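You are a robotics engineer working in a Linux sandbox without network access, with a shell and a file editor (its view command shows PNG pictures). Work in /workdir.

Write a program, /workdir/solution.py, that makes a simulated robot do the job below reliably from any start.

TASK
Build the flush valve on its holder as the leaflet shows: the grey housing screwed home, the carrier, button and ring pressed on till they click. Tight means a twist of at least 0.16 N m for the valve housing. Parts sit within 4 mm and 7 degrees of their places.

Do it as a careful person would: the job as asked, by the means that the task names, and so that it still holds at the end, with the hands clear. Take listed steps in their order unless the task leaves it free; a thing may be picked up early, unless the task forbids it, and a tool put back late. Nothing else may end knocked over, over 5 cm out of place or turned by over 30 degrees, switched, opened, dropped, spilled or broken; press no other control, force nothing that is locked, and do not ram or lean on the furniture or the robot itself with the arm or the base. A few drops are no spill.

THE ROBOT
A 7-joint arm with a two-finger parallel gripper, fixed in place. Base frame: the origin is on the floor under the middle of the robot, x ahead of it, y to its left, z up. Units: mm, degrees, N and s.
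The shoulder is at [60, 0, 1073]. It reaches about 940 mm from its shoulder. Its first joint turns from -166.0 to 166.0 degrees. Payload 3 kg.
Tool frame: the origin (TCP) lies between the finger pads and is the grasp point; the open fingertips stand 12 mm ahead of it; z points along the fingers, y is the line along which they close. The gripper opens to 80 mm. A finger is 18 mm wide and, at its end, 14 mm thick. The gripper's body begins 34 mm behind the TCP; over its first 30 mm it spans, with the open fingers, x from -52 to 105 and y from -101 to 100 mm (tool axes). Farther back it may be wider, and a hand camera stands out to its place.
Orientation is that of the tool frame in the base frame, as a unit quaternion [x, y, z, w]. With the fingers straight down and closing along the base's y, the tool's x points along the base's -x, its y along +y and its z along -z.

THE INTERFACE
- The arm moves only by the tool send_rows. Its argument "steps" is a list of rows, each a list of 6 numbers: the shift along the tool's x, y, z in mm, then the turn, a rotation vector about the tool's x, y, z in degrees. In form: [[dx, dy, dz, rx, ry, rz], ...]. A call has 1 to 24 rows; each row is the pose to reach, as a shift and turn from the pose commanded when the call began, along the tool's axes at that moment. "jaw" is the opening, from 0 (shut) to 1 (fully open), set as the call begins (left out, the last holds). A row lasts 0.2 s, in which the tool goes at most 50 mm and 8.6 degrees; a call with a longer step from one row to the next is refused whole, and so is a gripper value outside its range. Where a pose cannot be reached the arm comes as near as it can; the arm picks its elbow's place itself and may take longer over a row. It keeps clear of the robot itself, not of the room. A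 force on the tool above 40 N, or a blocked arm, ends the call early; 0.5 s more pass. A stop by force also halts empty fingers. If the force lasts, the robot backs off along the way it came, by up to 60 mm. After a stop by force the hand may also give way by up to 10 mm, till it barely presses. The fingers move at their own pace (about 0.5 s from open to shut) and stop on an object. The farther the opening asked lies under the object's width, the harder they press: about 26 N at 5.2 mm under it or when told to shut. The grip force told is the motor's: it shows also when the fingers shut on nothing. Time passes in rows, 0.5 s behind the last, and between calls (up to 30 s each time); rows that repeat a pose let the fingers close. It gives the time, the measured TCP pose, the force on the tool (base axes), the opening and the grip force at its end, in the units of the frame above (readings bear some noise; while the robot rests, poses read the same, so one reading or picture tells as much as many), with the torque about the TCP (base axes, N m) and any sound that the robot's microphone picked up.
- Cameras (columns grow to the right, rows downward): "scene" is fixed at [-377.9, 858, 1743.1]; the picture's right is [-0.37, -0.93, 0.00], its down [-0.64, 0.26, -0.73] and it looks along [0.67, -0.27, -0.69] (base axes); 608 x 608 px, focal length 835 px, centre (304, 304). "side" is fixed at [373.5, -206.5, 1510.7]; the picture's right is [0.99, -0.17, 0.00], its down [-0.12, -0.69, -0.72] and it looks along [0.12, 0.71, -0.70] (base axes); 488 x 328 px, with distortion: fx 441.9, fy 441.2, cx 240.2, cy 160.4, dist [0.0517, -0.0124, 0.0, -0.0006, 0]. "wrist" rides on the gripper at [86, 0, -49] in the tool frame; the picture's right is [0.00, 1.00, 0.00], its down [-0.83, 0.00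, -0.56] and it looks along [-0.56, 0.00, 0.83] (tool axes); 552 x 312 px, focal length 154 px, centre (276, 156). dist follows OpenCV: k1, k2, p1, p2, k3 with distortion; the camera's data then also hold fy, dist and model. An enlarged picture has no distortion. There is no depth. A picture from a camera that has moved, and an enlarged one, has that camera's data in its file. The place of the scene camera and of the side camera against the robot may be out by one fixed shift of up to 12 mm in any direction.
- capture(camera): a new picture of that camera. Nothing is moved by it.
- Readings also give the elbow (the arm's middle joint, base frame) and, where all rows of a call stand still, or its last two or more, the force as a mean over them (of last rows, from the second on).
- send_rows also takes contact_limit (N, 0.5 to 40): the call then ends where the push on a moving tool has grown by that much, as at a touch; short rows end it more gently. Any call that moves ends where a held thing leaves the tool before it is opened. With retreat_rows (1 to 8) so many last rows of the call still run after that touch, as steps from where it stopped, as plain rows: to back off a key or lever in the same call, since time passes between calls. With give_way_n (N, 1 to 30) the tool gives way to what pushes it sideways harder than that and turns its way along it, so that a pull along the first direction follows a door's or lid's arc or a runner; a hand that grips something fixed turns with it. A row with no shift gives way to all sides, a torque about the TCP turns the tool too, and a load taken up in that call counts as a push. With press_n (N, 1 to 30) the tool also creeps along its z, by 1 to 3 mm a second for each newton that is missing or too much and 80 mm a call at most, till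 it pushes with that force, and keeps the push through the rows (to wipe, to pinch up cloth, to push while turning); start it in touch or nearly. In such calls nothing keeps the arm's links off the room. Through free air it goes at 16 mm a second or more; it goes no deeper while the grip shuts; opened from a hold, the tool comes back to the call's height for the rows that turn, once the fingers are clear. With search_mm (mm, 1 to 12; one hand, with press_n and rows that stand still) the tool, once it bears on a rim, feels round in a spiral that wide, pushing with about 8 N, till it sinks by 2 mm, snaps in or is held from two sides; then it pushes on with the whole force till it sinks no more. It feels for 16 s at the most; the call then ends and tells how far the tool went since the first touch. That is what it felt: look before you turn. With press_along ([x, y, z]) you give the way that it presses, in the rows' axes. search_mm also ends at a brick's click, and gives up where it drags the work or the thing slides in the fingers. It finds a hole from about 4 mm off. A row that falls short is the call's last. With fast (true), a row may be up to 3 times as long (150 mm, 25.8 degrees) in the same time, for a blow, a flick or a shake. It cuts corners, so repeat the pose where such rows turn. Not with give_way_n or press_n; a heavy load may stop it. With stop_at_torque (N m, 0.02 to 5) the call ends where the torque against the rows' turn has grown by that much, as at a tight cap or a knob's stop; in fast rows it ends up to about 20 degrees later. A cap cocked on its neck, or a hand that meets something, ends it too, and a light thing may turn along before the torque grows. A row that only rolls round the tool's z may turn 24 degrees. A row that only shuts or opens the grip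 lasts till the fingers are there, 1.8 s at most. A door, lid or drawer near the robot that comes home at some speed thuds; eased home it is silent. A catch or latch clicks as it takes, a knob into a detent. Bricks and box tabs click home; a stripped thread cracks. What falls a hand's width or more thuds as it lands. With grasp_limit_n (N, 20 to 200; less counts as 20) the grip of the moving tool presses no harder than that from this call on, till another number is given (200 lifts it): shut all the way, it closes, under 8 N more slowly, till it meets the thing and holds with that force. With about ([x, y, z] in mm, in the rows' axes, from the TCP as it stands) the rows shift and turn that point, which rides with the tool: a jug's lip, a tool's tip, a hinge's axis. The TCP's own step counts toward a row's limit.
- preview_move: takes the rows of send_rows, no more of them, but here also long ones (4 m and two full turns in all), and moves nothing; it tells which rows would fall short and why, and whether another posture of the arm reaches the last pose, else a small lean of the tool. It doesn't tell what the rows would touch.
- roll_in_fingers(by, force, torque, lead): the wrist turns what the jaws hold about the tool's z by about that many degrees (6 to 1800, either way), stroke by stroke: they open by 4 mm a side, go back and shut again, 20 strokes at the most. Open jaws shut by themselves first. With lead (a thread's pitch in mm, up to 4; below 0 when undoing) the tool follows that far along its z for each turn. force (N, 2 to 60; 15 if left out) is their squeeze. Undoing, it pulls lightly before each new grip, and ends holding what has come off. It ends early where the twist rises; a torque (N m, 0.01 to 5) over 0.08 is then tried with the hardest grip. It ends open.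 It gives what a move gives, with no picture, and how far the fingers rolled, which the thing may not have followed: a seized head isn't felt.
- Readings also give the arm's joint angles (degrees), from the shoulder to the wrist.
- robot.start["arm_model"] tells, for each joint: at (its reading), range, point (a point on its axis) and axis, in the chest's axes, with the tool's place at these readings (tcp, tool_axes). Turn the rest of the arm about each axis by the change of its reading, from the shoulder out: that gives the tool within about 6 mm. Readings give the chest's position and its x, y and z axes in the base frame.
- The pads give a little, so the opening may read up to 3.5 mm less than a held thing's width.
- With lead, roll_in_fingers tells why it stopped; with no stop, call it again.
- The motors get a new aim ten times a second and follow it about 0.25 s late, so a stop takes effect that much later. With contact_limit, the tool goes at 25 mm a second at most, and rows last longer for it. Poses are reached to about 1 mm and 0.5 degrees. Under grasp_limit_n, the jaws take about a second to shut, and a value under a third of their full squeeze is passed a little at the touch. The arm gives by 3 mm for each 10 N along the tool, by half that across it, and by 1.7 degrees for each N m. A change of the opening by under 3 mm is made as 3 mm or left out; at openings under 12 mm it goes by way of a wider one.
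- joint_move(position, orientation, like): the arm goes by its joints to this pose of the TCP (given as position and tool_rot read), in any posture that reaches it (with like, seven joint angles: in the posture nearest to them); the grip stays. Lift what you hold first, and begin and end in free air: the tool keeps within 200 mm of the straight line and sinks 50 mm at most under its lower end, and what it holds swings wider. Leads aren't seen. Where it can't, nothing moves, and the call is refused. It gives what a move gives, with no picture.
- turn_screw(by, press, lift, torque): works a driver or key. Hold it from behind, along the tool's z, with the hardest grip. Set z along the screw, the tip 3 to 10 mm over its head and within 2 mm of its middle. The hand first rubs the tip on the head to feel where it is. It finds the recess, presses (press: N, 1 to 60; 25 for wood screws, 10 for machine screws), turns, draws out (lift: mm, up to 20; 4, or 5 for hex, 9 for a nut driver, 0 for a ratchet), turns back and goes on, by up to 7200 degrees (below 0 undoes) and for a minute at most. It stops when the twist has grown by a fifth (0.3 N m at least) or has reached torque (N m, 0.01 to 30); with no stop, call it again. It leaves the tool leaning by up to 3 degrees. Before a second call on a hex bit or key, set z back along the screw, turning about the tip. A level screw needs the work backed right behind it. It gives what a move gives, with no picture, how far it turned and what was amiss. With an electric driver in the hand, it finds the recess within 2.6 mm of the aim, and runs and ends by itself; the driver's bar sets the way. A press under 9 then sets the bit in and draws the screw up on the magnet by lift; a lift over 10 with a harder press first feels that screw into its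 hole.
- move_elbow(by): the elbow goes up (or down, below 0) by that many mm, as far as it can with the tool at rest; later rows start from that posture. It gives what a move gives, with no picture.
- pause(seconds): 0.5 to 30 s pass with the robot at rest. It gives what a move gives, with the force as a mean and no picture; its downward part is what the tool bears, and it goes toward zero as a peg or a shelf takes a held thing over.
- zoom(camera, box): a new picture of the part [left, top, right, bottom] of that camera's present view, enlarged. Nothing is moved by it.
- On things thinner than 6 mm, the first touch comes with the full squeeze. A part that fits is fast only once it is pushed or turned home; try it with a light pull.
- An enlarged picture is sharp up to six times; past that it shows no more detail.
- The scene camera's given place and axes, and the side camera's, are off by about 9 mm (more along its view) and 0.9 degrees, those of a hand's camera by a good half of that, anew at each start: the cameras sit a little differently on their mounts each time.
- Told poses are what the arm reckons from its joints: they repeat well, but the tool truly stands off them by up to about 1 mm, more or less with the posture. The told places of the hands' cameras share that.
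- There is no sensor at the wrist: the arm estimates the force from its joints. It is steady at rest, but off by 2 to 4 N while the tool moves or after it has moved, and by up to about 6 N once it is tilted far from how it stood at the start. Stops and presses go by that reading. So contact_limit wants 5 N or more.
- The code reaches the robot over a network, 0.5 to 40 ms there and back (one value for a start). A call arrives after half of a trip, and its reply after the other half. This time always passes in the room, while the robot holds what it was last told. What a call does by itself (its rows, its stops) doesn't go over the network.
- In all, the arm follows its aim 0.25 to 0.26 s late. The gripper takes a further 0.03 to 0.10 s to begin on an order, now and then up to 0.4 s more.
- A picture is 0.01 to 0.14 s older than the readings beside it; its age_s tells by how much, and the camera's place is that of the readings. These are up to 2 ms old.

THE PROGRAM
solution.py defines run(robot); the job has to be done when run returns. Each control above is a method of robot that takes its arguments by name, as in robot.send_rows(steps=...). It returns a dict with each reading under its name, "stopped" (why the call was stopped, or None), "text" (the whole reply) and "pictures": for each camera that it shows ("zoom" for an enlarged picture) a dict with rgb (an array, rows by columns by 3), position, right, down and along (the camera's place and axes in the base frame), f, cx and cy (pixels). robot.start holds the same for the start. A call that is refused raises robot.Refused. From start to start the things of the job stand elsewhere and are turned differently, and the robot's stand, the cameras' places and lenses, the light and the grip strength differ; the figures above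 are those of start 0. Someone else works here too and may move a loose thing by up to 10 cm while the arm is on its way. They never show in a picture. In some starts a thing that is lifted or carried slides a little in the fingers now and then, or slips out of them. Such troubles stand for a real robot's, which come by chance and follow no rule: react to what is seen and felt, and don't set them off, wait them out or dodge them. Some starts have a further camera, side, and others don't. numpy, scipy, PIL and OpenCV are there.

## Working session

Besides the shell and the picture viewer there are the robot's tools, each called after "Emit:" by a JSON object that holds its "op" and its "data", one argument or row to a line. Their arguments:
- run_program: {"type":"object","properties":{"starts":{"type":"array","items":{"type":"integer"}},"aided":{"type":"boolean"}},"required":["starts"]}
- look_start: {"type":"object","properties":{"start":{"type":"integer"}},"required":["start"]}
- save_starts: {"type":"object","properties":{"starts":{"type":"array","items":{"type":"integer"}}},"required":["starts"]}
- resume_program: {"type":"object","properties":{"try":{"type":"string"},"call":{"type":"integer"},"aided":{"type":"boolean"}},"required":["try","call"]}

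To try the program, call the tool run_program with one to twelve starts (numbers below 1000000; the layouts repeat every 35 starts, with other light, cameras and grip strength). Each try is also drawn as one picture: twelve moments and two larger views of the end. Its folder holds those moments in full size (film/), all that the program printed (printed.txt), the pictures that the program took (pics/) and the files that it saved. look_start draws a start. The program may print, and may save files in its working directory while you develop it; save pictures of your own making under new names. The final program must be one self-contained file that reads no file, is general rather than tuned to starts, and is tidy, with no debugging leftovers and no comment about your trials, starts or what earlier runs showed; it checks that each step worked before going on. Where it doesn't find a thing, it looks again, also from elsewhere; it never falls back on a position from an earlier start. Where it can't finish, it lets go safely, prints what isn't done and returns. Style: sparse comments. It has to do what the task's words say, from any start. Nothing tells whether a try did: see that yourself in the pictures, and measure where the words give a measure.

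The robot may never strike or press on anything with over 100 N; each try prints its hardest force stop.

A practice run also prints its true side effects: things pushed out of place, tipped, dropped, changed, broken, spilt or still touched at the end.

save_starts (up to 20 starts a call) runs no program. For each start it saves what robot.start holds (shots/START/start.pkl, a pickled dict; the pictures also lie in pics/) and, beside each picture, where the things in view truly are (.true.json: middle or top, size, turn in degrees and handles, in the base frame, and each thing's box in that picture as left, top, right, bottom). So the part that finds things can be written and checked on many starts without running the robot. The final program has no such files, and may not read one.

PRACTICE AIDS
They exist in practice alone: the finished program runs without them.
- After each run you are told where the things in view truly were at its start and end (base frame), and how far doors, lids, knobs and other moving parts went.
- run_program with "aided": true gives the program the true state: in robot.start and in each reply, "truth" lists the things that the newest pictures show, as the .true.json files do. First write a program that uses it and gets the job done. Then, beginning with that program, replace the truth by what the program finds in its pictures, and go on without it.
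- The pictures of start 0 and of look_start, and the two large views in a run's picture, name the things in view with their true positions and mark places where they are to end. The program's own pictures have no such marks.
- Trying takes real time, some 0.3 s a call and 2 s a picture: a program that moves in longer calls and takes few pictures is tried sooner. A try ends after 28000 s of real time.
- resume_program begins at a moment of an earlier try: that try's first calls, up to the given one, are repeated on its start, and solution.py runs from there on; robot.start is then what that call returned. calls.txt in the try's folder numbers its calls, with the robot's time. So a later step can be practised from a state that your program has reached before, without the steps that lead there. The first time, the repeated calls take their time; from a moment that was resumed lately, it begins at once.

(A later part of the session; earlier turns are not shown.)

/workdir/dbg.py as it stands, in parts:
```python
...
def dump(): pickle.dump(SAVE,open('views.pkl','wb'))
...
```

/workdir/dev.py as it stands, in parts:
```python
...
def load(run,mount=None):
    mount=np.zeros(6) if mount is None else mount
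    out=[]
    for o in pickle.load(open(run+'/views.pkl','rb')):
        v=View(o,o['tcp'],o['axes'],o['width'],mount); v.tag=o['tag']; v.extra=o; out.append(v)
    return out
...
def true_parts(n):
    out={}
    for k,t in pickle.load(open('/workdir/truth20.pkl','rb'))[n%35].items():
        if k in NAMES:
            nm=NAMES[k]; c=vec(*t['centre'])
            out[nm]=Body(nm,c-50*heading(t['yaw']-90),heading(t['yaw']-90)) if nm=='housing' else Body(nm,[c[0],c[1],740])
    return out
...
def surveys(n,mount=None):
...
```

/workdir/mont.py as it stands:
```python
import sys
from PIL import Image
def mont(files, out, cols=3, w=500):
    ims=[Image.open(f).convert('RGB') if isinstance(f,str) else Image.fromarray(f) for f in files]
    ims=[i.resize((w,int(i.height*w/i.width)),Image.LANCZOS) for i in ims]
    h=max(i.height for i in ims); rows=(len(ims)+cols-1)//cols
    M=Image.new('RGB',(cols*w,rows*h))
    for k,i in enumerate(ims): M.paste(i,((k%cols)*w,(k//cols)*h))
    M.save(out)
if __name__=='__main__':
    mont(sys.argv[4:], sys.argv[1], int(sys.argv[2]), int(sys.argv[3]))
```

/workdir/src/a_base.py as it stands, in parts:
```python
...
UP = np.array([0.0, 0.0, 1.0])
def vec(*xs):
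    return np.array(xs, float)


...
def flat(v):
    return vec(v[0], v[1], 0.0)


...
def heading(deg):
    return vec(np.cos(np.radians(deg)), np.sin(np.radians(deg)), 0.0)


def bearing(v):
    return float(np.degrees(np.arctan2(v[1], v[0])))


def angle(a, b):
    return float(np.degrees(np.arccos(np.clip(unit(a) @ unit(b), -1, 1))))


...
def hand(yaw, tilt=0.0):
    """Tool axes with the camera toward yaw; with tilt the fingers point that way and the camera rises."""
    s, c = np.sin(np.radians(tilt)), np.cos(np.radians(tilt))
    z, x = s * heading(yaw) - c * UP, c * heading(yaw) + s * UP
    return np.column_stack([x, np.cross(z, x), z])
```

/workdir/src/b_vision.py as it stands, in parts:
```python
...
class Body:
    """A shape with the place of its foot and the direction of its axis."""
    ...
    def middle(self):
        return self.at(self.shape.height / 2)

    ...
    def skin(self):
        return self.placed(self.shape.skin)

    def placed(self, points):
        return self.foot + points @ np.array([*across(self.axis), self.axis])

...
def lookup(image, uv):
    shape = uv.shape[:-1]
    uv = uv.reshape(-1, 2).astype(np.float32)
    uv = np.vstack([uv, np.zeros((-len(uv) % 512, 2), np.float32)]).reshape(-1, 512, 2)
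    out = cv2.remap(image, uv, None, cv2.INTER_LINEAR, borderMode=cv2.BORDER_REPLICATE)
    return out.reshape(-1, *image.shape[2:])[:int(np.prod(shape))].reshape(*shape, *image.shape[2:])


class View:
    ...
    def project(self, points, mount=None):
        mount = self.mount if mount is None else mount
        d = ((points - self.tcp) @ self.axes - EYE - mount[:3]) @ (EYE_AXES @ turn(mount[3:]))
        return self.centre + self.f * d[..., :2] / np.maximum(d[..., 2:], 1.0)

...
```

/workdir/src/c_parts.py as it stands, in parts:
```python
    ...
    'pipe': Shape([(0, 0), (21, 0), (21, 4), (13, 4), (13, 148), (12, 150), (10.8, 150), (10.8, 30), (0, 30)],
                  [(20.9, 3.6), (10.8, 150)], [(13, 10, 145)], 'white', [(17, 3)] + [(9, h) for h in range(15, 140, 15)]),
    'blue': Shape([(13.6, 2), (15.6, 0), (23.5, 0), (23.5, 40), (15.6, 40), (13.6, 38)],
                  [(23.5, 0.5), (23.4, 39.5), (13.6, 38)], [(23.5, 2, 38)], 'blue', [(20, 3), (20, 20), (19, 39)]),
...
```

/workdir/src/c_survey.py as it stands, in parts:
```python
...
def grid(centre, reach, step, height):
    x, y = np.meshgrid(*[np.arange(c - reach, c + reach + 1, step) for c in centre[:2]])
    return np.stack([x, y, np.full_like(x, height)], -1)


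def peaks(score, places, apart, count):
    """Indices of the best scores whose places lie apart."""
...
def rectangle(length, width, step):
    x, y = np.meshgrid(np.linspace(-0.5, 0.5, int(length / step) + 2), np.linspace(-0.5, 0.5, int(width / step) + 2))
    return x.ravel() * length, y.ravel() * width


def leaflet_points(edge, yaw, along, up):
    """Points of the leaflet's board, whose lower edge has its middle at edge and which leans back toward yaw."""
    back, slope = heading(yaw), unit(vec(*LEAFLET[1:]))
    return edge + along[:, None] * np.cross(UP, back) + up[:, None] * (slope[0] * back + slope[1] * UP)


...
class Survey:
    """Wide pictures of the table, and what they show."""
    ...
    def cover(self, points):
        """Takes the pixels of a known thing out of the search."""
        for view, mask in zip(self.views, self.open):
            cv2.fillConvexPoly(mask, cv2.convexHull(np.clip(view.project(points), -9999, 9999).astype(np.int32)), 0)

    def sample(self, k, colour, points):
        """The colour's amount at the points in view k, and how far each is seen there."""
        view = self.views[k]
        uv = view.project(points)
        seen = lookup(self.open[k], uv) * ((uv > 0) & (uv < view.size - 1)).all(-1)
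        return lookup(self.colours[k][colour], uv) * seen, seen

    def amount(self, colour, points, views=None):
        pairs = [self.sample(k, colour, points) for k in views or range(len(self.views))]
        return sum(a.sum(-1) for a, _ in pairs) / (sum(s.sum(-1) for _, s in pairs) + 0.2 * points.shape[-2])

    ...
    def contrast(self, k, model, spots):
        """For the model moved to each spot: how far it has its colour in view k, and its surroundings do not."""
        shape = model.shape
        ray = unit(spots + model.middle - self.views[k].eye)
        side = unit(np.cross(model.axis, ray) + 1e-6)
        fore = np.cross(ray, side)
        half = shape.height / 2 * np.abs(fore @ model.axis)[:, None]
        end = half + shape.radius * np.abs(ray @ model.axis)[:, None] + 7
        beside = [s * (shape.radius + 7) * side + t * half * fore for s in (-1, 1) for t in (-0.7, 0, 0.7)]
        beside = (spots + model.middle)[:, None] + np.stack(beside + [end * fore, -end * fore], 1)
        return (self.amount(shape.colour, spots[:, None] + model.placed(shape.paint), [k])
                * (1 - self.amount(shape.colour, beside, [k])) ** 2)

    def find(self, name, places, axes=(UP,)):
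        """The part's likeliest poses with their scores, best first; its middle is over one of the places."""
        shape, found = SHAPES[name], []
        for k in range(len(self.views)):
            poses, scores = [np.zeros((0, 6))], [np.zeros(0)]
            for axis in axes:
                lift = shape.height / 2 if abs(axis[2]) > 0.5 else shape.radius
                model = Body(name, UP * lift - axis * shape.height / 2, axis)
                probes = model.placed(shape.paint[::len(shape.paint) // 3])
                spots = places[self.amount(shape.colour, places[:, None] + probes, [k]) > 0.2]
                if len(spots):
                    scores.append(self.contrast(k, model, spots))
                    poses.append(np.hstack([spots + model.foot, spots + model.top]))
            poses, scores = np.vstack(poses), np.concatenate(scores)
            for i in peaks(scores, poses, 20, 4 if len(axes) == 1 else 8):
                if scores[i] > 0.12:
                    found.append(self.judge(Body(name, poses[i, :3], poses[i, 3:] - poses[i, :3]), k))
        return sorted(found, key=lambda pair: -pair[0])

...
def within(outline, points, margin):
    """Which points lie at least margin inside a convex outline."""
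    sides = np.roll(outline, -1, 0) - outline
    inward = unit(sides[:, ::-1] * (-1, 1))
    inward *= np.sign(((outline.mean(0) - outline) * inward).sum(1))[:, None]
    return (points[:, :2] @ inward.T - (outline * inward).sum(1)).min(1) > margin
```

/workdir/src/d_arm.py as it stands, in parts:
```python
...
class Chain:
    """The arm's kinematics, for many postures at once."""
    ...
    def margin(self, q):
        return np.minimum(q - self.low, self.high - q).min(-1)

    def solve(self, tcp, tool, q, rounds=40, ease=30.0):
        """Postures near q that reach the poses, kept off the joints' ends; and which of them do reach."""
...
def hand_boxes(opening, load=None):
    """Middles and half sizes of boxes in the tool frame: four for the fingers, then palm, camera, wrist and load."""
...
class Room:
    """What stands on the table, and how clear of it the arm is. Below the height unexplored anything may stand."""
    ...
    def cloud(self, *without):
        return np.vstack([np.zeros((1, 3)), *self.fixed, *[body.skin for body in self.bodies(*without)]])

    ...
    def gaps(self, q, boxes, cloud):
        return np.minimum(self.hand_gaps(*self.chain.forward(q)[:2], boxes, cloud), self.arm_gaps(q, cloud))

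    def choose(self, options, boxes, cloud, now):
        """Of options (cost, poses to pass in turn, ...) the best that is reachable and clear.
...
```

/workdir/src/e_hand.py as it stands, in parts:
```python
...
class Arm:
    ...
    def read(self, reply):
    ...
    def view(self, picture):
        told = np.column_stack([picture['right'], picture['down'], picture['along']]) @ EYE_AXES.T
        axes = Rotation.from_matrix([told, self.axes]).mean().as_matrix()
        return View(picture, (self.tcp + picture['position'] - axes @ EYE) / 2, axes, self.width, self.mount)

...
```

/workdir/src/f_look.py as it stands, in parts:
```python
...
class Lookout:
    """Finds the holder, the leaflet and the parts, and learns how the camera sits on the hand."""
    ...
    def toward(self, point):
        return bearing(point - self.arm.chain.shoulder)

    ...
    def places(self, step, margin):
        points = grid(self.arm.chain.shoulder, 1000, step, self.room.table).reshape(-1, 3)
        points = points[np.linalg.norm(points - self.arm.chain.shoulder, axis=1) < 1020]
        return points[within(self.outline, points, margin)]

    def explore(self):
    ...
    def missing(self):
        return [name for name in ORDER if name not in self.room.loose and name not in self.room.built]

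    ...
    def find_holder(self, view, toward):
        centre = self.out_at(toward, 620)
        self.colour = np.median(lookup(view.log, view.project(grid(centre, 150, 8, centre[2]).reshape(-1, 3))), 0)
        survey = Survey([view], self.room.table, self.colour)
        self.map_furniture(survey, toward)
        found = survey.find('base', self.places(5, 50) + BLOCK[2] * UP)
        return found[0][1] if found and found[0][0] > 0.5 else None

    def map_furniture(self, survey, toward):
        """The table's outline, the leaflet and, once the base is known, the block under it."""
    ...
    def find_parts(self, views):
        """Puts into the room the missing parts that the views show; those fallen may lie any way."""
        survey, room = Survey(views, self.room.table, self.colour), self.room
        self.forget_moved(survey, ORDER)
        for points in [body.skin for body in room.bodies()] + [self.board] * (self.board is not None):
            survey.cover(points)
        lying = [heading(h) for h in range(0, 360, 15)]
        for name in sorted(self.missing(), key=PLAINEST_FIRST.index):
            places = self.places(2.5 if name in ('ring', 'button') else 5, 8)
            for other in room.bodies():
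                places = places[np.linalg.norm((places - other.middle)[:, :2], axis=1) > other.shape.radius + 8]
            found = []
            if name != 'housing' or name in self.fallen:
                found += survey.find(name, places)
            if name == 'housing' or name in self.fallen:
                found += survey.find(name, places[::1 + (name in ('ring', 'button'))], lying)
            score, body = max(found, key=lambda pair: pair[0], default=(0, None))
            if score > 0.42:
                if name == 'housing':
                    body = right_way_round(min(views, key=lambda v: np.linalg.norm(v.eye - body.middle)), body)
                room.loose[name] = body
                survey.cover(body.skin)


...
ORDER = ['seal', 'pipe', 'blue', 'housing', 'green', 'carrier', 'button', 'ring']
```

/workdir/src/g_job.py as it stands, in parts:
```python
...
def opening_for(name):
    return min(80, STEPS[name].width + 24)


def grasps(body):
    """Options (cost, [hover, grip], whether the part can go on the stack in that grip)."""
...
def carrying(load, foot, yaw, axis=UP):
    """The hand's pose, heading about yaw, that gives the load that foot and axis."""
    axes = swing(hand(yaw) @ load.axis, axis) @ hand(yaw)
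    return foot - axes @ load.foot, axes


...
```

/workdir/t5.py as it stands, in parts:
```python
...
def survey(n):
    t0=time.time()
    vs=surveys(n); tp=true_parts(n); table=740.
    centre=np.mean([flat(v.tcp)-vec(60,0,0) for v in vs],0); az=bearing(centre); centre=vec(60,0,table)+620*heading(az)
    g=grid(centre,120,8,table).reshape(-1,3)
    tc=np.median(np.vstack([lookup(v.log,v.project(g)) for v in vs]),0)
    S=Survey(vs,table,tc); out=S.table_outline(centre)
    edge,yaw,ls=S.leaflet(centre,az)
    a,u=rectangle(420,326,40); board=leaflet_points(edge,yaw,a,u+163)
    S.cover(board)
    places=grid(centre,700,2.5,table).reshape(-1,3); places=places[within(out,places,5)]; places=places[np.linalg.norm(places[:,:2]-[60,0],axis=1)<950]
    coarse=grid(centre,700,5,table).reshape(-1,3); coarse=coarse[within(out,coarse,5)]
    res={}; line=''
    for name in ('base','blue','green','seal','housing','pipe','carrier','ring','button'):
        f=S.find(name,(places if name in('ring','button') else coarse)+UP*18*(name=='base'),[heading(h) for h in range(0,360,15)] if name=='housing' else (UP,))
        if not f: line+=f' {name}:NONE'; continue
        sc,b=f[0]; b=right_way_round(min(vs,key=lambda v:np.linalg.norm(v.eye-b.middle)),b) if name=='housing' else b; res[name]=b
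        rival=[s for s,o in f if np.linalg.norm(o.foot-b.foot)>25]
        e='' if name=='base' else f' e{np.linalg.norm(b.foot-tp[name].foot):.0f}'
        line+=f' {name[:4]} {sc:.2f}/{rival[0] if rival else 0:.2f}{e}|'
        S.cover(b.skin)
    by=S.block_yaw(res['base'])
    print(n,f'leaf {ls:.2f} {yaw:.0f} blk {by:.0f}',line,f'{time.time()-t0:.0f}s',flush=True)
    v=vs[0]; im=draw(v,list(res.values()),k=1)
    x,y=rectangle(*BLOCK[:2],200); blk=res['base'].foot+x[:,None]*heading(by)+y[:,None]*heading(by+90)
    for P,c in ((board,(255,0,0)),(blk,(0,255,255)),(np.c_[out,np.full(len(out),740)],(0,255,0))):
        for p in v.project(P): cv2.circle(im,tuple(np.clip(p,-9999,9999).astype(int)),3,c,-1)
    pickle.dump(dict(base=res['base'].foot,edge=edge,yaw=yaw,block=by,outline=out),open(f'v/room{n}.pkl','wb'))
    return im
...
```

View /workdir/v/a.png

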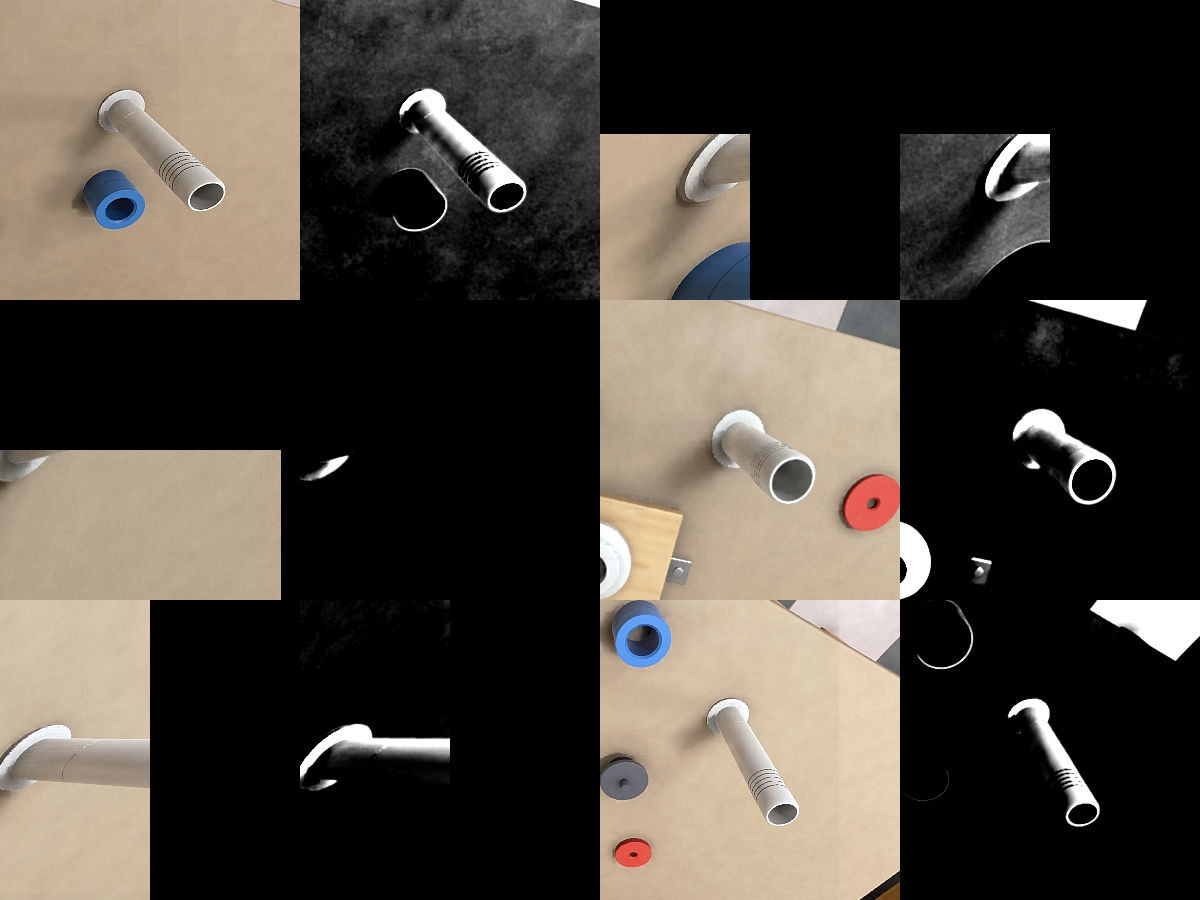

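```bash
cd /workdir && python3 - <<'E'
p='src/c_parts.py'; s=open(p).read()
s=s.replace("""[(20.9, 3.6), (10.8, 150)], [(13, 10, 145)], 'white', [(17, 3)] + [(9, h) for h in range(15, 140, 15)]),""","""[(20.9, 3.6), (10.8, 150)], [(13, 10, 145)], 'white',
                  [(16, 4), (19, 4), (11.5, 150)] + [(9, h) for h in range(20, 140, 20)]),""")
open(p,'w').write(s)
p='src/c_survey.py'; s=open(p).read()
s=s.replace("""probes = model.placed(shape.paint[::len(shape.paint) // 3])
                spots = places[self.amount(shape.colour, places[:, None] + probes, [k]) > 0.2]""","""probes = model.placed(shape.paint[::max(len(shape.paint) // 7, 1)])
                spots = places[self.amount(shape.colour, places[:, None] + probes, [k]) > 0.14]""")
s=s.replace("for i in peaks(scores, poses, 20, 4 if len(axes) == 1 else 8):","for i in peaks(scores, poses, 20, 6 if len(axes) == 1 else 8):")
open(p,'w').write(s)
E
python3 t5.py | sed 's/| blue.*| pipe/ pipe/' | sort -n
```

```text
0 leaf 1.11 31 blk 135  base 0.65/0.18 pipe 0.31/0.29 e755| carr 0.68/0.32 e11| ring 0.77/0.03 e12| butt 0.61/0.00 e8| 8s
1 leaf 1.06 38 blk 135  base 0.71/0.10 pipe 0.79/0.20 e7| carr 0.78/0.26 e3| ring 0.64/0.01 e14| butt 0.58/0.20 e4| 7s
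2 leaf 1.16 49 blk 134  base 0.71/0.20 pipe 0.78/0.11 e3| carr 0.76/0.45 e3| ring 0.89/0.10 e1| butt 0.74/0.07 e3| 7s
3 leaf 1.19 51 blk 135  base 0.61/0.16 pipe 0.63/0.20 e4| carr 0.64/0.41 e5| ring 0.60/0.54 e14| butt 0.48/0.17 e6| 7s
4 leaf 1.08 36 blk 135  base 0.77/0.17 pipe 0.67/0.24 e4| carr 0.77/0.24 e5| ring 0.81/0.11 e5| butt 0.77/0.00 e4| 7s
5 leaf 1.01 -1 blk 90  base 0.61/0.17 pipe 0.77/0.11 e15| carr 0.71/0.41 e2| ring 0.66/0.55 e4| butt 0.52/0.00 e3| 8s
6 leaf 1.04 50 blk 135  base 0.65/0.15 pipe 0.64/0.13 e7| carr 0.75/0.32 e10| ring 0.70/0.00 e12| butt 0.53/0.10 e6| 8s
7 leaf 1.06 95 blk 2  base 0.71/0.15 pipe 0.80/0.29 e6| carr 0.77/0.38 e3| ring 0.59/0.03 e16| butt 0.44/0.08 e2| 8s
8 leaf 1.12 45 blk 135  base 0.81/0.24 pipe 0.89/0.28 e8| carr 0.81/0.27 e7| ring 0.83/0.13 e7| butt 0.67/0.06 e4| 8s
9 leaf 1.29 37 blk 136  base 0.63/0.23 pipe 0.68/0.33 e8| carr 0.74/0.20 e14| ring 0.87/0.13 e10| butt 0.57/0.04 e8| 7s
10 leaf 1.24 48 blk 135  base 0.72/0.17 pipe 0.73/0.20 e2| carr 0.77/0.22 e0| ring 0.80/0.02 e2| butt 0.72/0.04 e1| 7s
11 leaf 1.06 38 blk 136  base 0.73/0.21 pipe 0.20/0.16 e531| carr 0.74/0.30 e16| ring 0.64/0.40 e16| butt 0.76/0.07 e4| 9s
12 leaf 1.15 53 blk 135  base 0.69/0.13 pipe 0.73/0.14 e5| carr 0.77/0.30 e2| ring 0.76/0.31 e2| butt 0.63/0.11 e7| 8s
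13 leaf 1.28 44 blk 135  base 0.74/0.19 pipe 0.77/0.25 e7| carr 0.76/0.23 e2| ring 0.90/0.08 e2| butt 0.67/0.05 e2| 7s
14 leaf 1.07 65 blk 135  base 0.69/0.12 pipe 0.70/0.22 e4| carr 0.75/0.41 e3| ring 0.83/0.03 e6| butt 0.46/0.00 e7| 7s
15 leaf 1.07 38 blk 136  base 0.64/0.21 pipe 0.64/0.10 e2| carr 0.71/0.33 e4| ring 0.56/0.01 e16| butt 0.46/0.07 e10| 7s
16 leaf 1.20 48 blk 135  base 0.74/0.20 pipe 0.74/0.20 e9| carr 0.81/0.45 e5| ring 0.88/0.03 e6| butt 0.79/0.00 e5| 7s
17 leaf 1.09 50 blk 135  base 0.78/0.17 pipe 0.72/0.27 e8| carr 0.82/0.45 e8| ring 0.69/0.04 e7| butt 0.64/0.00 e8| 7s
18 leaf 1.06 -5 blk 90  base 0.72/0.15 pipe 0.19/0.12 e697| carr 0.76/0.25 e13| ring 0.80/0.03 e3| butt 0.77/0.00 e3| 6s
19 leaf 1.28 31 blk 135  base 0.76/0.17 pipe 0.70/0.06 e2| carr 0.85/0.29 e0| ring 0.84/0.04 e3| butt 0.74/0.06 e1| 6s
```

```bash
cd /workdir && cat > t8.py <<'E'
from dev import *
for n in (0,11,18):
    vs=surveys(n); b=true_parts(n)['pipe']
    r=pickle.load(open(f'v/room{n}.pkl','rb'))
    centre=np.mean([flat(v.tcp)-vec(60,0,0) for v in vs],0); az=bearing(centre); centre=vec(60,0,740)+620*heading(az)
    g=grid(centre,120,8,740).reshape(-1,3)
    tc=np.median(np.vstack([lookup(v.log,v.project(g)) for v in vs]),0)
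    S=Survey(vs,740.,tc)
    print(n,b.foot,within(r['outline'],b.foot[None],5),[(round(s,2),o.foot) for s,o in S.find('pipe',grid(b.foot,40,5,740).reshape(-1,3))])
    coarse=grid(centre,700,5,740).reshape(-1,3); coarse=coarse[within(r['outline'],coarse,5)]
    a,u=rectangle(420,326,40); S.cover(leaflet_points(r['edge'],r['yaw'],a,u+163))
    for k in range(2):
        sc=S.contrast(k,Body('pipe',[0,0,0]),coarse); print(k,[(round(float(sc[i]),2),coarse[i,:2].astype(int).tolist()) for i in peaks(sc,coarse,20,10)])
    print(r['outline'].astype(int).tolist())
E
python3 t8.py
```

```text
0 [202. 628. 740.] [ True] [(np.float32(0.67), array([196.53, 627.53, 740.  ])), (np.float32(0.65), array([198.27, 622.44, 740.  ])), (np.float32(0.38), array([190.76, 632.42, 740.  ])), (np.float32(0.22), array([189.33, 626.52, 740.  ])), (np.float32(0.15), array([208.99, 670.23, 740.  ])), (np.float32(0.14), array([190.02, 650.09, 740.  ])), (np.float32(0.13), array([203.3 , 609.88, 740.  ])), (np.float32(0.1), array([183.41, 673.08, 740.  ])), (np.float32(0.07), array([184.17, 592.09, 740.  ])), (np.float32(0.06), array([194.05, 659.01, 740.  ])), (np.float32(0.06), array([185.59, 596.35, 740.  ])), (np.float32(0.0), array([164.44, 615.33, 740.  ]))]
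0 [(0.67, [680, 548]), (0.66, [705, 563]), (0.66, [660, 543]), (0.64, [725, 573]), (0.63, [960, 653]), (0.6, [985, 663]), (0.53, [1015, 678]), (0.52, [935, 633]), (0.51, [790, 608]), (0.49, [640, 528])]
1 [(0.41, [745, 258]), (0.39, [700, 293]), (0.38, [670, 268]), (0.38, [775, 628]), (0.37, [750, 603]), (0.37, [765, 648]), (0.37, [800, 273]), (0.37, [760, 673]), (0.36, [420, 508]), (0.35, [535, 1083])]
[[1260, 433], [1200, 503], [1050, 653], [460, 1233], [420, 1233], [150, 1143], [110, 1113], [30, 1033], [10, 1013], [-149, 843], [-149, 803], [-119, 773], [730, -76], [770, -76], [950, 83], [1260, 393]]
11 [250. 460. 740.] [ True] [(np.float32(0.52), array([245.75, 466.16, 740.  ])), (np.float32(0.42), array([244.54, 467.58, 740.  ])), (np.float32(0.09), array([239.41, 488.65, 740.  ])), (np.float32(0.07), array([259.86, 433.16, 740.  ])), (np.float32(0.07), array([257.21, 433.31, 740.  ])), (np.float32(0.06), array([229.11, 447.27, 740.  ])), (np.float32(0.05), array([222.54, 458.73, 740.  ]))]
0 [(0.63, [930, 608]), (0.61, [890, 573]), (0.61, [975, 648]), (0.59, [875, 558]), (0.57, [960, 633]), (0.56, [790, 478]), (0.56, [905, 588]), (0.56, [1055, 718]), (0.54, [850, 538]), (0.53, [1005, 673])]
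1 [(0.69, [845, 493]), (0.68, [780, 473]), (0.68, [800, 478]), (0.67, [820, 483]), (0.56, [875, 503]), (0.53, [1115, 578]), (0.53, [1205, 608]), (0.52, [975, 533]), (0.52, [760, 468]), (0.52, [910, 513])]
[[1305, 578], [495, 1208], [435, 1208], [155, 1188], [5, 1038], [-134, 888], [-184, 828], [-184, 778], [85, 508], [165, 428], [705, -101], [755, -101], [925, 28], [935, 38], [1255, 388], [1305, 528]]
18 [581. 450. 740.] [ True] [(np.float32(0.65), array([587.09, 454.18, 740.  ])), (np.float32(0.51), array([589.8 , 460.34, 740.  ])), (np.float32(0.49), array([590.5 , 461.05, 740.  ])), (np.float32(0.33), array([591.55, 466.78, 740.  ])), (np.float32(0.28), array([578.78, 455.47, 740.  ])), (np.float32(0.23), array([582.32, 462.13, 740.  ])), (np.float32(0.2), array([577.39, 436.17, 740.  ])), (np.float32(0.14), array([581.16, 466.81, 740.  ])), (np.float32(0.13), array([581.99, 470.  , 740.  ])), (np.float32(0.12), array([600.94, 477.91, 740.  ])), (np.float32(0.1), array([583.61, 429.53, 740.  ])), (np.float32(0.07), array([563.65, 409.57, 740.  ]))]
0 [(0.46, [1003, 402]), (0.45, [983, 387]), (0.43, [763, 72]), (0.43, [668, 152]), (0.43, [793, 72]), (0.42, [1028, 417]), (0.42, [953, 367]), (0.4, [1073, 472]), (0.39, [738, 12]), (0.37, [708, -2])]
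1 [(0.67, [1288, 477]), (0.63, [1213, 457]), (0.6, [1173, 447]), (0.59, [1073, 422]), (0.57, [1108, 432]), (0.56, [1233, 462]), (0.56, [1268, 472]), (0.56, [1043, 412]), (0.54, [1323, 487]), (0.53, [1138, 437])]
[[1513, -277], [1283, 702], [1223, 812], [1113, 812], [483, 802], [473, 602], [473, -497], [833, -527], [893, -527], [1363, -497], [1503, -357], [1513, -327]]
```

```bash
cd /workdir && python3 - <<'E'
p='src/c_survey.py'; s=open(p).read()
s=s.replace("""            cv2.fillConvexPoly(mask, cv2.convexHull(np.clip(view.project(points), -9999, 9999).astype(np.int32)), 0)
""","""            hull = cv2.convexHull(np.clip(view.project(points), -9999, 9999).astype(np.int32))
            cv2.polylines(cv2.fillConvexPoly(mask, hull, 0), [hull], True, 0, 8)
""")
s=s.replace("""        return (self.amount(shape.colour, spots[:, None] + model.placed(shape.paint), [k])
                * (1 - self.amount(shape.colour, beside, [k])) ** 2)""","""        inside = self.sample(k, shape.colour, spots[:, None] + model.placed(shape.paint))[0].mean(1)
        return inside * (1 - self.amount(shape.colour, beside, [k])) ** 2""")
s=s.replace("for i in peaks(scores, poses, 20, 6 if len(axes) == 1 else 8):","for i in peaks(scores, poses, 25, 10):")
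open(p,'w').write(s)
p='src/f_look.py'; s=open(p).read()
s=s.replace("""        return points[within(self.outline, points, margin)]
""","""        points = points[within(self.outline, points, margin)]
        if self.board is not None:
            points = points[cKDTree(self.board[:, :2]).query(points[:, :2], distance_upper_bound=12)[0] > 12]
        return points
""")
open(p,'w').write(s)
E
cat > t5.py <<'E'
from dev import *
import time
class FakeArm: pass
def survey(n):
    t0=time.time()
    vs=surveys(n); tp=true_parts(n)
    a=FakeArm(); a.chain=Chain(pickle.load(open(f'shots/{n}/start.pkl','rb'))); a.room=Room(a.chain); L=Lookout(a)
    az=bearing(np.mean([flat(v.tcp)-vec(60,0,0) for v in vs],0))
    base=L.find_holder(vs[0],az) or L.find_holder(vs[1],az); a.room.built['base']=base
    L.map_furniture(Survey(vs,a.room.table,L.colour),L.toward(base.foot))
    global Survey_find
    line=[]
    of=Survey.find
    def f(self,name,*k):
        r=of(self,name,*k); rival=[s for s,o in r if np.linalg.norm(o.middle-r[0][1].middle)>35]
        line.append(f'{name[:4]} {r[0][0] if r else 0:.2f}/{rival[0] if rival else 0:.2f}'); return r
    Survey.find=f; L.find_parts(vs); Survey.find=of
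    print(n,*line,'err',[int(np.linalg.norm(b.foot-tp[k].foot)) for k,b in a.room.loose.items()],L.missing(),f'{time.time()-t0:.0f}s',flush=True)
    pickle.dump(dict(base=base.foot,fixed=a.room.fixed,board=L.board,outline=L.outline),open(f'v/room{n}.pkl','wb'))
if __name__=='__main__':
    from multiprocessing import Pool
    ns=[int(a) for a in sys.argv[1:]] or range(20)
    with Pool(2) as p: p.map(survey,ns)
E
python3 t5.py | sort -n
```

```text
0 blue 0.91/0.33 gree 0.80/0.11 seal 0.85/0.09 hous 0.72/0.24 pipe 0.68/0.14 carr 0.68/0.32 ring 0.77/0.02 butt 0.61/0.01 err [4, 5, 5, 5, 5, 10, 11, 7] [] 9s
1 blue 0.89/0.17 gree 0.81/0.11 seal 0.90/0.00 hous 0.68/0.23 pipe 0.79/0.13 carr 0.78/0.35 ring 0.62/0.00 butt 0.58/0.00 err [4, 7, 4, 4, 6, 3, 14, 4] [] 9s
2 blue 0.90/0.52 gree 0.86/0.04 seal 0.88/0.00 hous 0.67/0.16 pipe 0.78/0.12 carr 0.75/0.47 ring 0.89/0.00 butt 0.74/0.00 err [2, 7, 2, 0, 2, 2, 1, 2] [] 8s
3 blue 0.79/0.21 gree 0.75/0.09 seal 0.71/0.05 hous 0.65/0.21 pipe 0.63/0.18 carr 0.61/0.29 ring 0.59/0.39 butt 0.47/0.10 err [9, 3, 7, 7, 4, 3, 0, 6] [] 9s
4 blue 0.76/0.28 gree 0.86/0.01 seal 0.85/0.00 hous 0.77/0.24 pipe 0.67/0.18 carr 0.78/0.20 ring 0.82/0.00 butt 0.78/0.00 err [4, 2, 8, 5, 3, 3, 5, 3] [] 9s
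5 blue 0.76/0.33 gree 0.87/0.00 seal 0.75/0.00 hous 0.57/0.17 pipe 0.77/0.18 carr 0.70/0.39 ring 0.67/0.03 butt 0.51/0.00 err [7, 8, 0, 5, 19, 2, 3, 2] [] 9s
6 blue 0.85/0.37 gree 0.82/0.00 seal 0.77/0.00 hous 0.58/0.13 pipe 0.68/0.24 carr 0.75/0.42 ring 0.73/0.01 butt 0.53/0.00 err [4, 7, 4, 8, 6, 8, 11, 5] [] 8s
7 blue 0.92/0.17 gree 0.86/0.01 seal 0.91/0.01 hous 0.77/0.13 pipe 0.85/0.30 carr 0.77/0.33 ring 0.59/0.01 butt 0.43/0.00 err [0, 1, 1, 1, 6, 3, 16, 2] [] 7s
8 blue 0.90/0.36 gree 0.85/0.02 seal 0.88/0.01 hous 0.67/0.20 pipe 0.89/0.19 carr 0.81/0.37 ring 0.83/0.00 butt 0.66/0.04 err [5, 6, 5, 6, 7, 6, 6, 4] [] 8s
9 blue 0.82/0.20 gree 0.78/0.03 seal 0.82/0.00 hous 0.78/0.30 pipe 0.70/0.35 carr 0.74/0.21 ring 0.87/0.03 butt 0.57/0.00 err [5, 10, 10, 7, 7, 13, 10, 7] [] 8s
10 blue 0.88/0.19 gree 0.90/0.05 seal 0.88/0.00 hous 0.69/0.14 pipe 0.73/0.19 carr 0.77/0.29 ring 0.80/0.01 butt 0.72/0.00 err [0, 3, 5, 0, 1, 0, 2, 1] [] 7s
11 blue 0.91/0.17 gree 0.90/0.05 seal 0.89/0.02 hous 0.68/0.16 pipe 0.53/0.17 carr 0.74/0.18 ring 0.66/0.00 butt 0.76/0.00 err [17, 10, 10, 9, 7, 16, 16, 4] [] 8s
12 blue 0.91/0.23 gree 0.84/0.13 seal 0.86/0.03 hous 0.76/0.24 pipe 0.66/0.17 carr 0.77/0.25 ring 0.75/0.04 butt 0.62/0.02 err [1, 2, 4, 1, 6, 2, 2, 7] [] 9s
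13 blue 0.91/0.22 gree 0.89/0.02 seal 0.89/0.00 hous 0.78/0.16 pipe 0.77/0.19 carr 0.76/0.18 ring 0.89/0.00 butt 0.67/0.00 err [2, 3, 5, 1, 7, 2, 2, 1] [] 8s
14 blue 0.90/0.66 gree 0.88/0.01 seal 0.89/0.00 hous 0.60/0.23 pipe 0.70/0.16 carr 0.75/0.41 ring 0.84/0.00 butt 0.46/0.00 err [3, 8, 4, 8, 3, 3, 5, 7] [] 8s
15 blue 0.80/0.16 gree 0.78/0.01 seal 0.66/0.00 hous 0.64/0.17 pipe 0.64/0.12 carr 0.71/0.26 ring 0.53/0.00 butt 0.46/0.00 err [4, 10, 2, 1, 2, 4, 16, 9] [] 9s
16 blue 0.89/0.75 gree 0.87/0.00 seal 0.90/0.02 hous 0.79/0.25 pipe 0.72/0.27 carr 0.81/0.46 ring 0.88/0.02 butt 0.79/0.00 err [7, 4, 2, 7, 9, 5, 5, 4] [] 9s
17 blue 0.90/0.19 gree 0.68/0.07 seal 0.91/0.00 hous 0.69/0.16 pipe 0.73/0.18 carr 0.82/0.41 ring 0.73/0.04 butt 0.64/0.00 err [12, 12, 6, 6, 11, 7, 7, 7] [] 9s
18 blue 0.91/0.21 gree 0.89/0.04 seal 0.77/0.02 hous 0.72/0.14 pipe 0.65/0.16 carr 0.78/0.21 ring 0.81/0.01 butt 0.78/0.00 err [11, 6, 14, 1, 7, 8, 3, 3] [] 7s
19 blue 0.91/0.34 gree 0.91/0.06 seal 0.87/0.00 hous 0.81/0.20 pipe 0.70/0.13 carr 0.85/0.31 ring 0.85/0.04 butt 0.74/0.00 err [2, 1, 3, 1, 1, 0, 3, 0] [] 8s
```

```bash
cd /workdir && sed -i "s/if score > 0.42:/if score > (0.33 if name == 'button' else 0.48):/" src/f_look.py && cat > t9.py <<'E'
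from dev import *
import time
def one(n):
    t0=time.time()
    s=pickle.load(open(f'shots/{n}/start.pkl','rb')); chain=Chain(s); room=Room(chain); r=pickle.load(open(f'v/room{n}.pkl','rb'))
    room.fixed=r['fixed']; room.loose=true_parts(n); room.unexplored=0.; room.table=740.
    for b in room.loose.values():
        if b.name=='housing': b.foot[2]=769
    base=vec(*r['base'][:2],758); room.built['base']=Body('base',base); q=vec(*s['joint angles']); out=[f'{n} r{np.linalg.norm((base-chain.shoulder)[:2]):.0f}']
    for name in ORDER:
        b=room.loose[name]; st=STEPS[name]
        c=room.choose(grasps(b),hand_boxes(opening_for(name)),room.cloud(name),q)
        if c is None: out.append(f'{name}:NONE')
        else:
            (cost,poses,direct),q=c; tcp,R=poses[1]
            gap=room.gaps(chain.solve(tcp[None],R[None],q)[0],hand_boxes(opening_for(name)),room.cloud(name))[0]
            if cost>0 or gap<12 or chain.margin(q)<12: out.append(f'{name}:c{cost:.0f} t{angle(R[:,2],-UP):.0f} g{gap:.0f} m{chain.margin(q):.0f}'+('' if direct else ' IND'))
        del room.loose[name]
        load=Body(name,[-76,0,0],[1,0,0]) if name=='housing' else Body(name,[0,0,st.tip+12],[0,0,-1])
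        end=st.home if name not in('blue','green') else max(st.home,st.entry-31-st.tip-12)
        c=room.choose([(0,[carrying(load,base+h*UP,y) for h in (st.entry+40,end)],y) for y in range(0,360,15)],hand_boxes(st.width),room.cloud(*room.built),q)
        if c is None: out.append(f'PUT {name} NONE')
        elif name=='housing': out.append(f'put y{(c[0][2]-bearing(base-chain.shoulder)+180)%360-180:.0f} m{chain.margin(c[1]):.0f}')
        room.built[name]=Body(name,base+st.home*UP)
        if name=='housing':
            centre=base+90*UP
            options = [((70 - span) / 4, [(centre - 70 * heading(yaw), hand(yaw, 90))]+ [(centre, hand(yaw - k * span / 2, 90)) for k in range(3)], (yaw, yaw - span)) for yaw in range(0, 360, 10) for span in (70, 50, 30)]
            c=room.choose(options,hand_boxes(80),room.cloud(*room.built),q)
            out.append('SCREW NONE' if c is None else f'screw {(np.array(c[0][2])-bearing(base-chain.shoulder)+180).astype(int)%360-180} m{chain.margin(c[1]):.0f}')
    print(' | '.join(out),f'{time.time()-t0:.0f}s',flush=True)
if __name__=='__main__':
    from multiprocessing import Pool
    with Pool(2) as p: p.map(one,[int(a) for a in sys.argv[1:]] or range(20))
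E
OMP_NUM_THREADS=1 OPENBLAS_NUM_THREADS=1 python3 t9.py | sort -n
```

```text
0 r630 | put y-53 m51 | screw [ -34 -104] m38 | green:c0 t0 g8 m35 5s
1 r677 | housing:NONE | put y87 m59 | screw [-29 -99] m33 6s
2 r595 | seal:c0 t0 g8 m30 | put y91 m69 | screw [ -49 -119] m47 | green:c29 t15 g27 m37 IND 5s
3 r729 | housing:c7 t14 g16 m28 | put y-44 m49 | screw [-34 -84] m39 | carrier:c29 t15 g44 m36 IND | button:NONE 6s
4 r555 | blue:c29 t15 g48 m34 IND | housing:c5 t14 g24 m32 | put y55 m38 | screw [ -56 -126] m45 6s
5 r611 | housing:c7 t14 g5 m34 | put y30 m30 | screw [99 29] m31 | button:c29 t15 g4 m36 IND 5s
6 r589 | pipe:c29 t15 g124 m43 IND | housing:c2 t0 g19 m58 | put y-55 m44 | screw [ -45 -115] m42 | button:c29 t15 g19 m41 IND 6s
7 r611 | housing:c2 t0 g16 m29 | put y-110 m53 | screw [99 29] m30 | button:c29 t15 g18 m27 IND | ring:NONE 8s
8 r504 | put y137 m39 | screw [112  42] m39 5s
9 r554 | housing:c2 t0 g15 m30 | put y60 m41 | screw [110  40] m32 | button:c32 t30 g20 m34 IND 6s
10 r562 | put y-65 m45 | screw [ -55 -125] m46 5s
11 r592 | put y95 m67 | screw [ -46 -116] m43 | carrier:c0 t0 g7 m50 5s
12 r675 | pipe:c29 t15 g114 m42 IND | housing:c49 t15 g15 m35 IND | put y-44 m48 | screw [-25 -95] m30 | green:NONE 8s
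13 r606 | put y102 m60 | screw [ -44 -114] m44 | button:NONE 6s
14 r585 | put y-54 m43 | screw [ -44 -114] m41 6s
15 r681 | put y-49 m53 | screw [-29 -99] m33 | ring:c29 t15 g21 m40 IND 6s
16 r597 | blue:c29 t15 g48 m36 IND | housing:c2 t0 g20 m45 | put y91 m68 | screw [ -49 -119] m46 6s
17 r532 | housing:c0 t0 g8 m29 | put y81 m51 | screw [95 25] m45 5s
18 r635 | seal:NONE | put y61 m57 | screw [96 26] m29 7s
19 r548 | housing:c5 t14 g24 m42 | put y-60 m40 | screw [ -61 -131] m48 5s
```

```bash
cd /workdir && cat > t10.py <<'E'
from dev import *
import matplotlib; matplotlib.use('Agg'); import matplotlib.pyplot as plt
cases=[(1,'housing'),(3,'button'),(7,'ring'),(12,'green'),(13,'button'),(18,'seal'),(12,'housing'),(5,'housing')]
fig,ax=plt.subplots(2,4,figsize=(20,10))
for (n,name),a in zip(cases,ax.ravel()):
    s=pickle.load(open(f'shots/{n}/start.pkl','rb')); chain=Chain(s); room=Room(chain); r=pickle.load(open(f'v/room{n}.pkl','rb'))
    room.fixed=r['fixed']; room.loose=true_parts(n); room.unexplored=0.; room.table=740.; room.loose['housing'].foot[2]=769
    base=vec(*r['base'][:2],758); room.built['base']=Body('base',base); q=vec(*s['joint angles'])
    b=room.loose[name]; res=[]
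    for cloud in (room.cloud(name),np.vstack(room.fixed),np.zeros((1,3))):
        c=room.choose(grasps(b),hand_boxes(opening_for(name)),cloud,q)
        res.append(None if c is None else (round(c[0][0]),round(angle(c[0][1][1][1][:,2],-UP))))
    print(n,name,round(np.linalg.norm((b.middle-chain.shoulder)[:2])),res)
    c=room.cloud(name); a.scatter(c[:,0],c[:,1],c=c[:,2],s=3); a.scatter(b.skin[:,0],b.skin[:,1],c='r',s=3); a.plot([60,b.middle[0]],[0,b.middle[1]],'k:'); a.set_aspect('equal'); a.set_title(f'{n} {name}')
plt.tight_layout(); plt.savefig('v/a.png',dpi=80)
E
python3 t10.py
```

```text
Traceback (most recent call last):
  File "/workdir/t10.py", line 2, in <module>
    import matplotlib; matplotlib.use('Agg'); import matplotlib.pyplot as plt
    ^^^^^^^^^^^^^^^^^
ModuleNotFoundError: No module named 'matplotlib'
```

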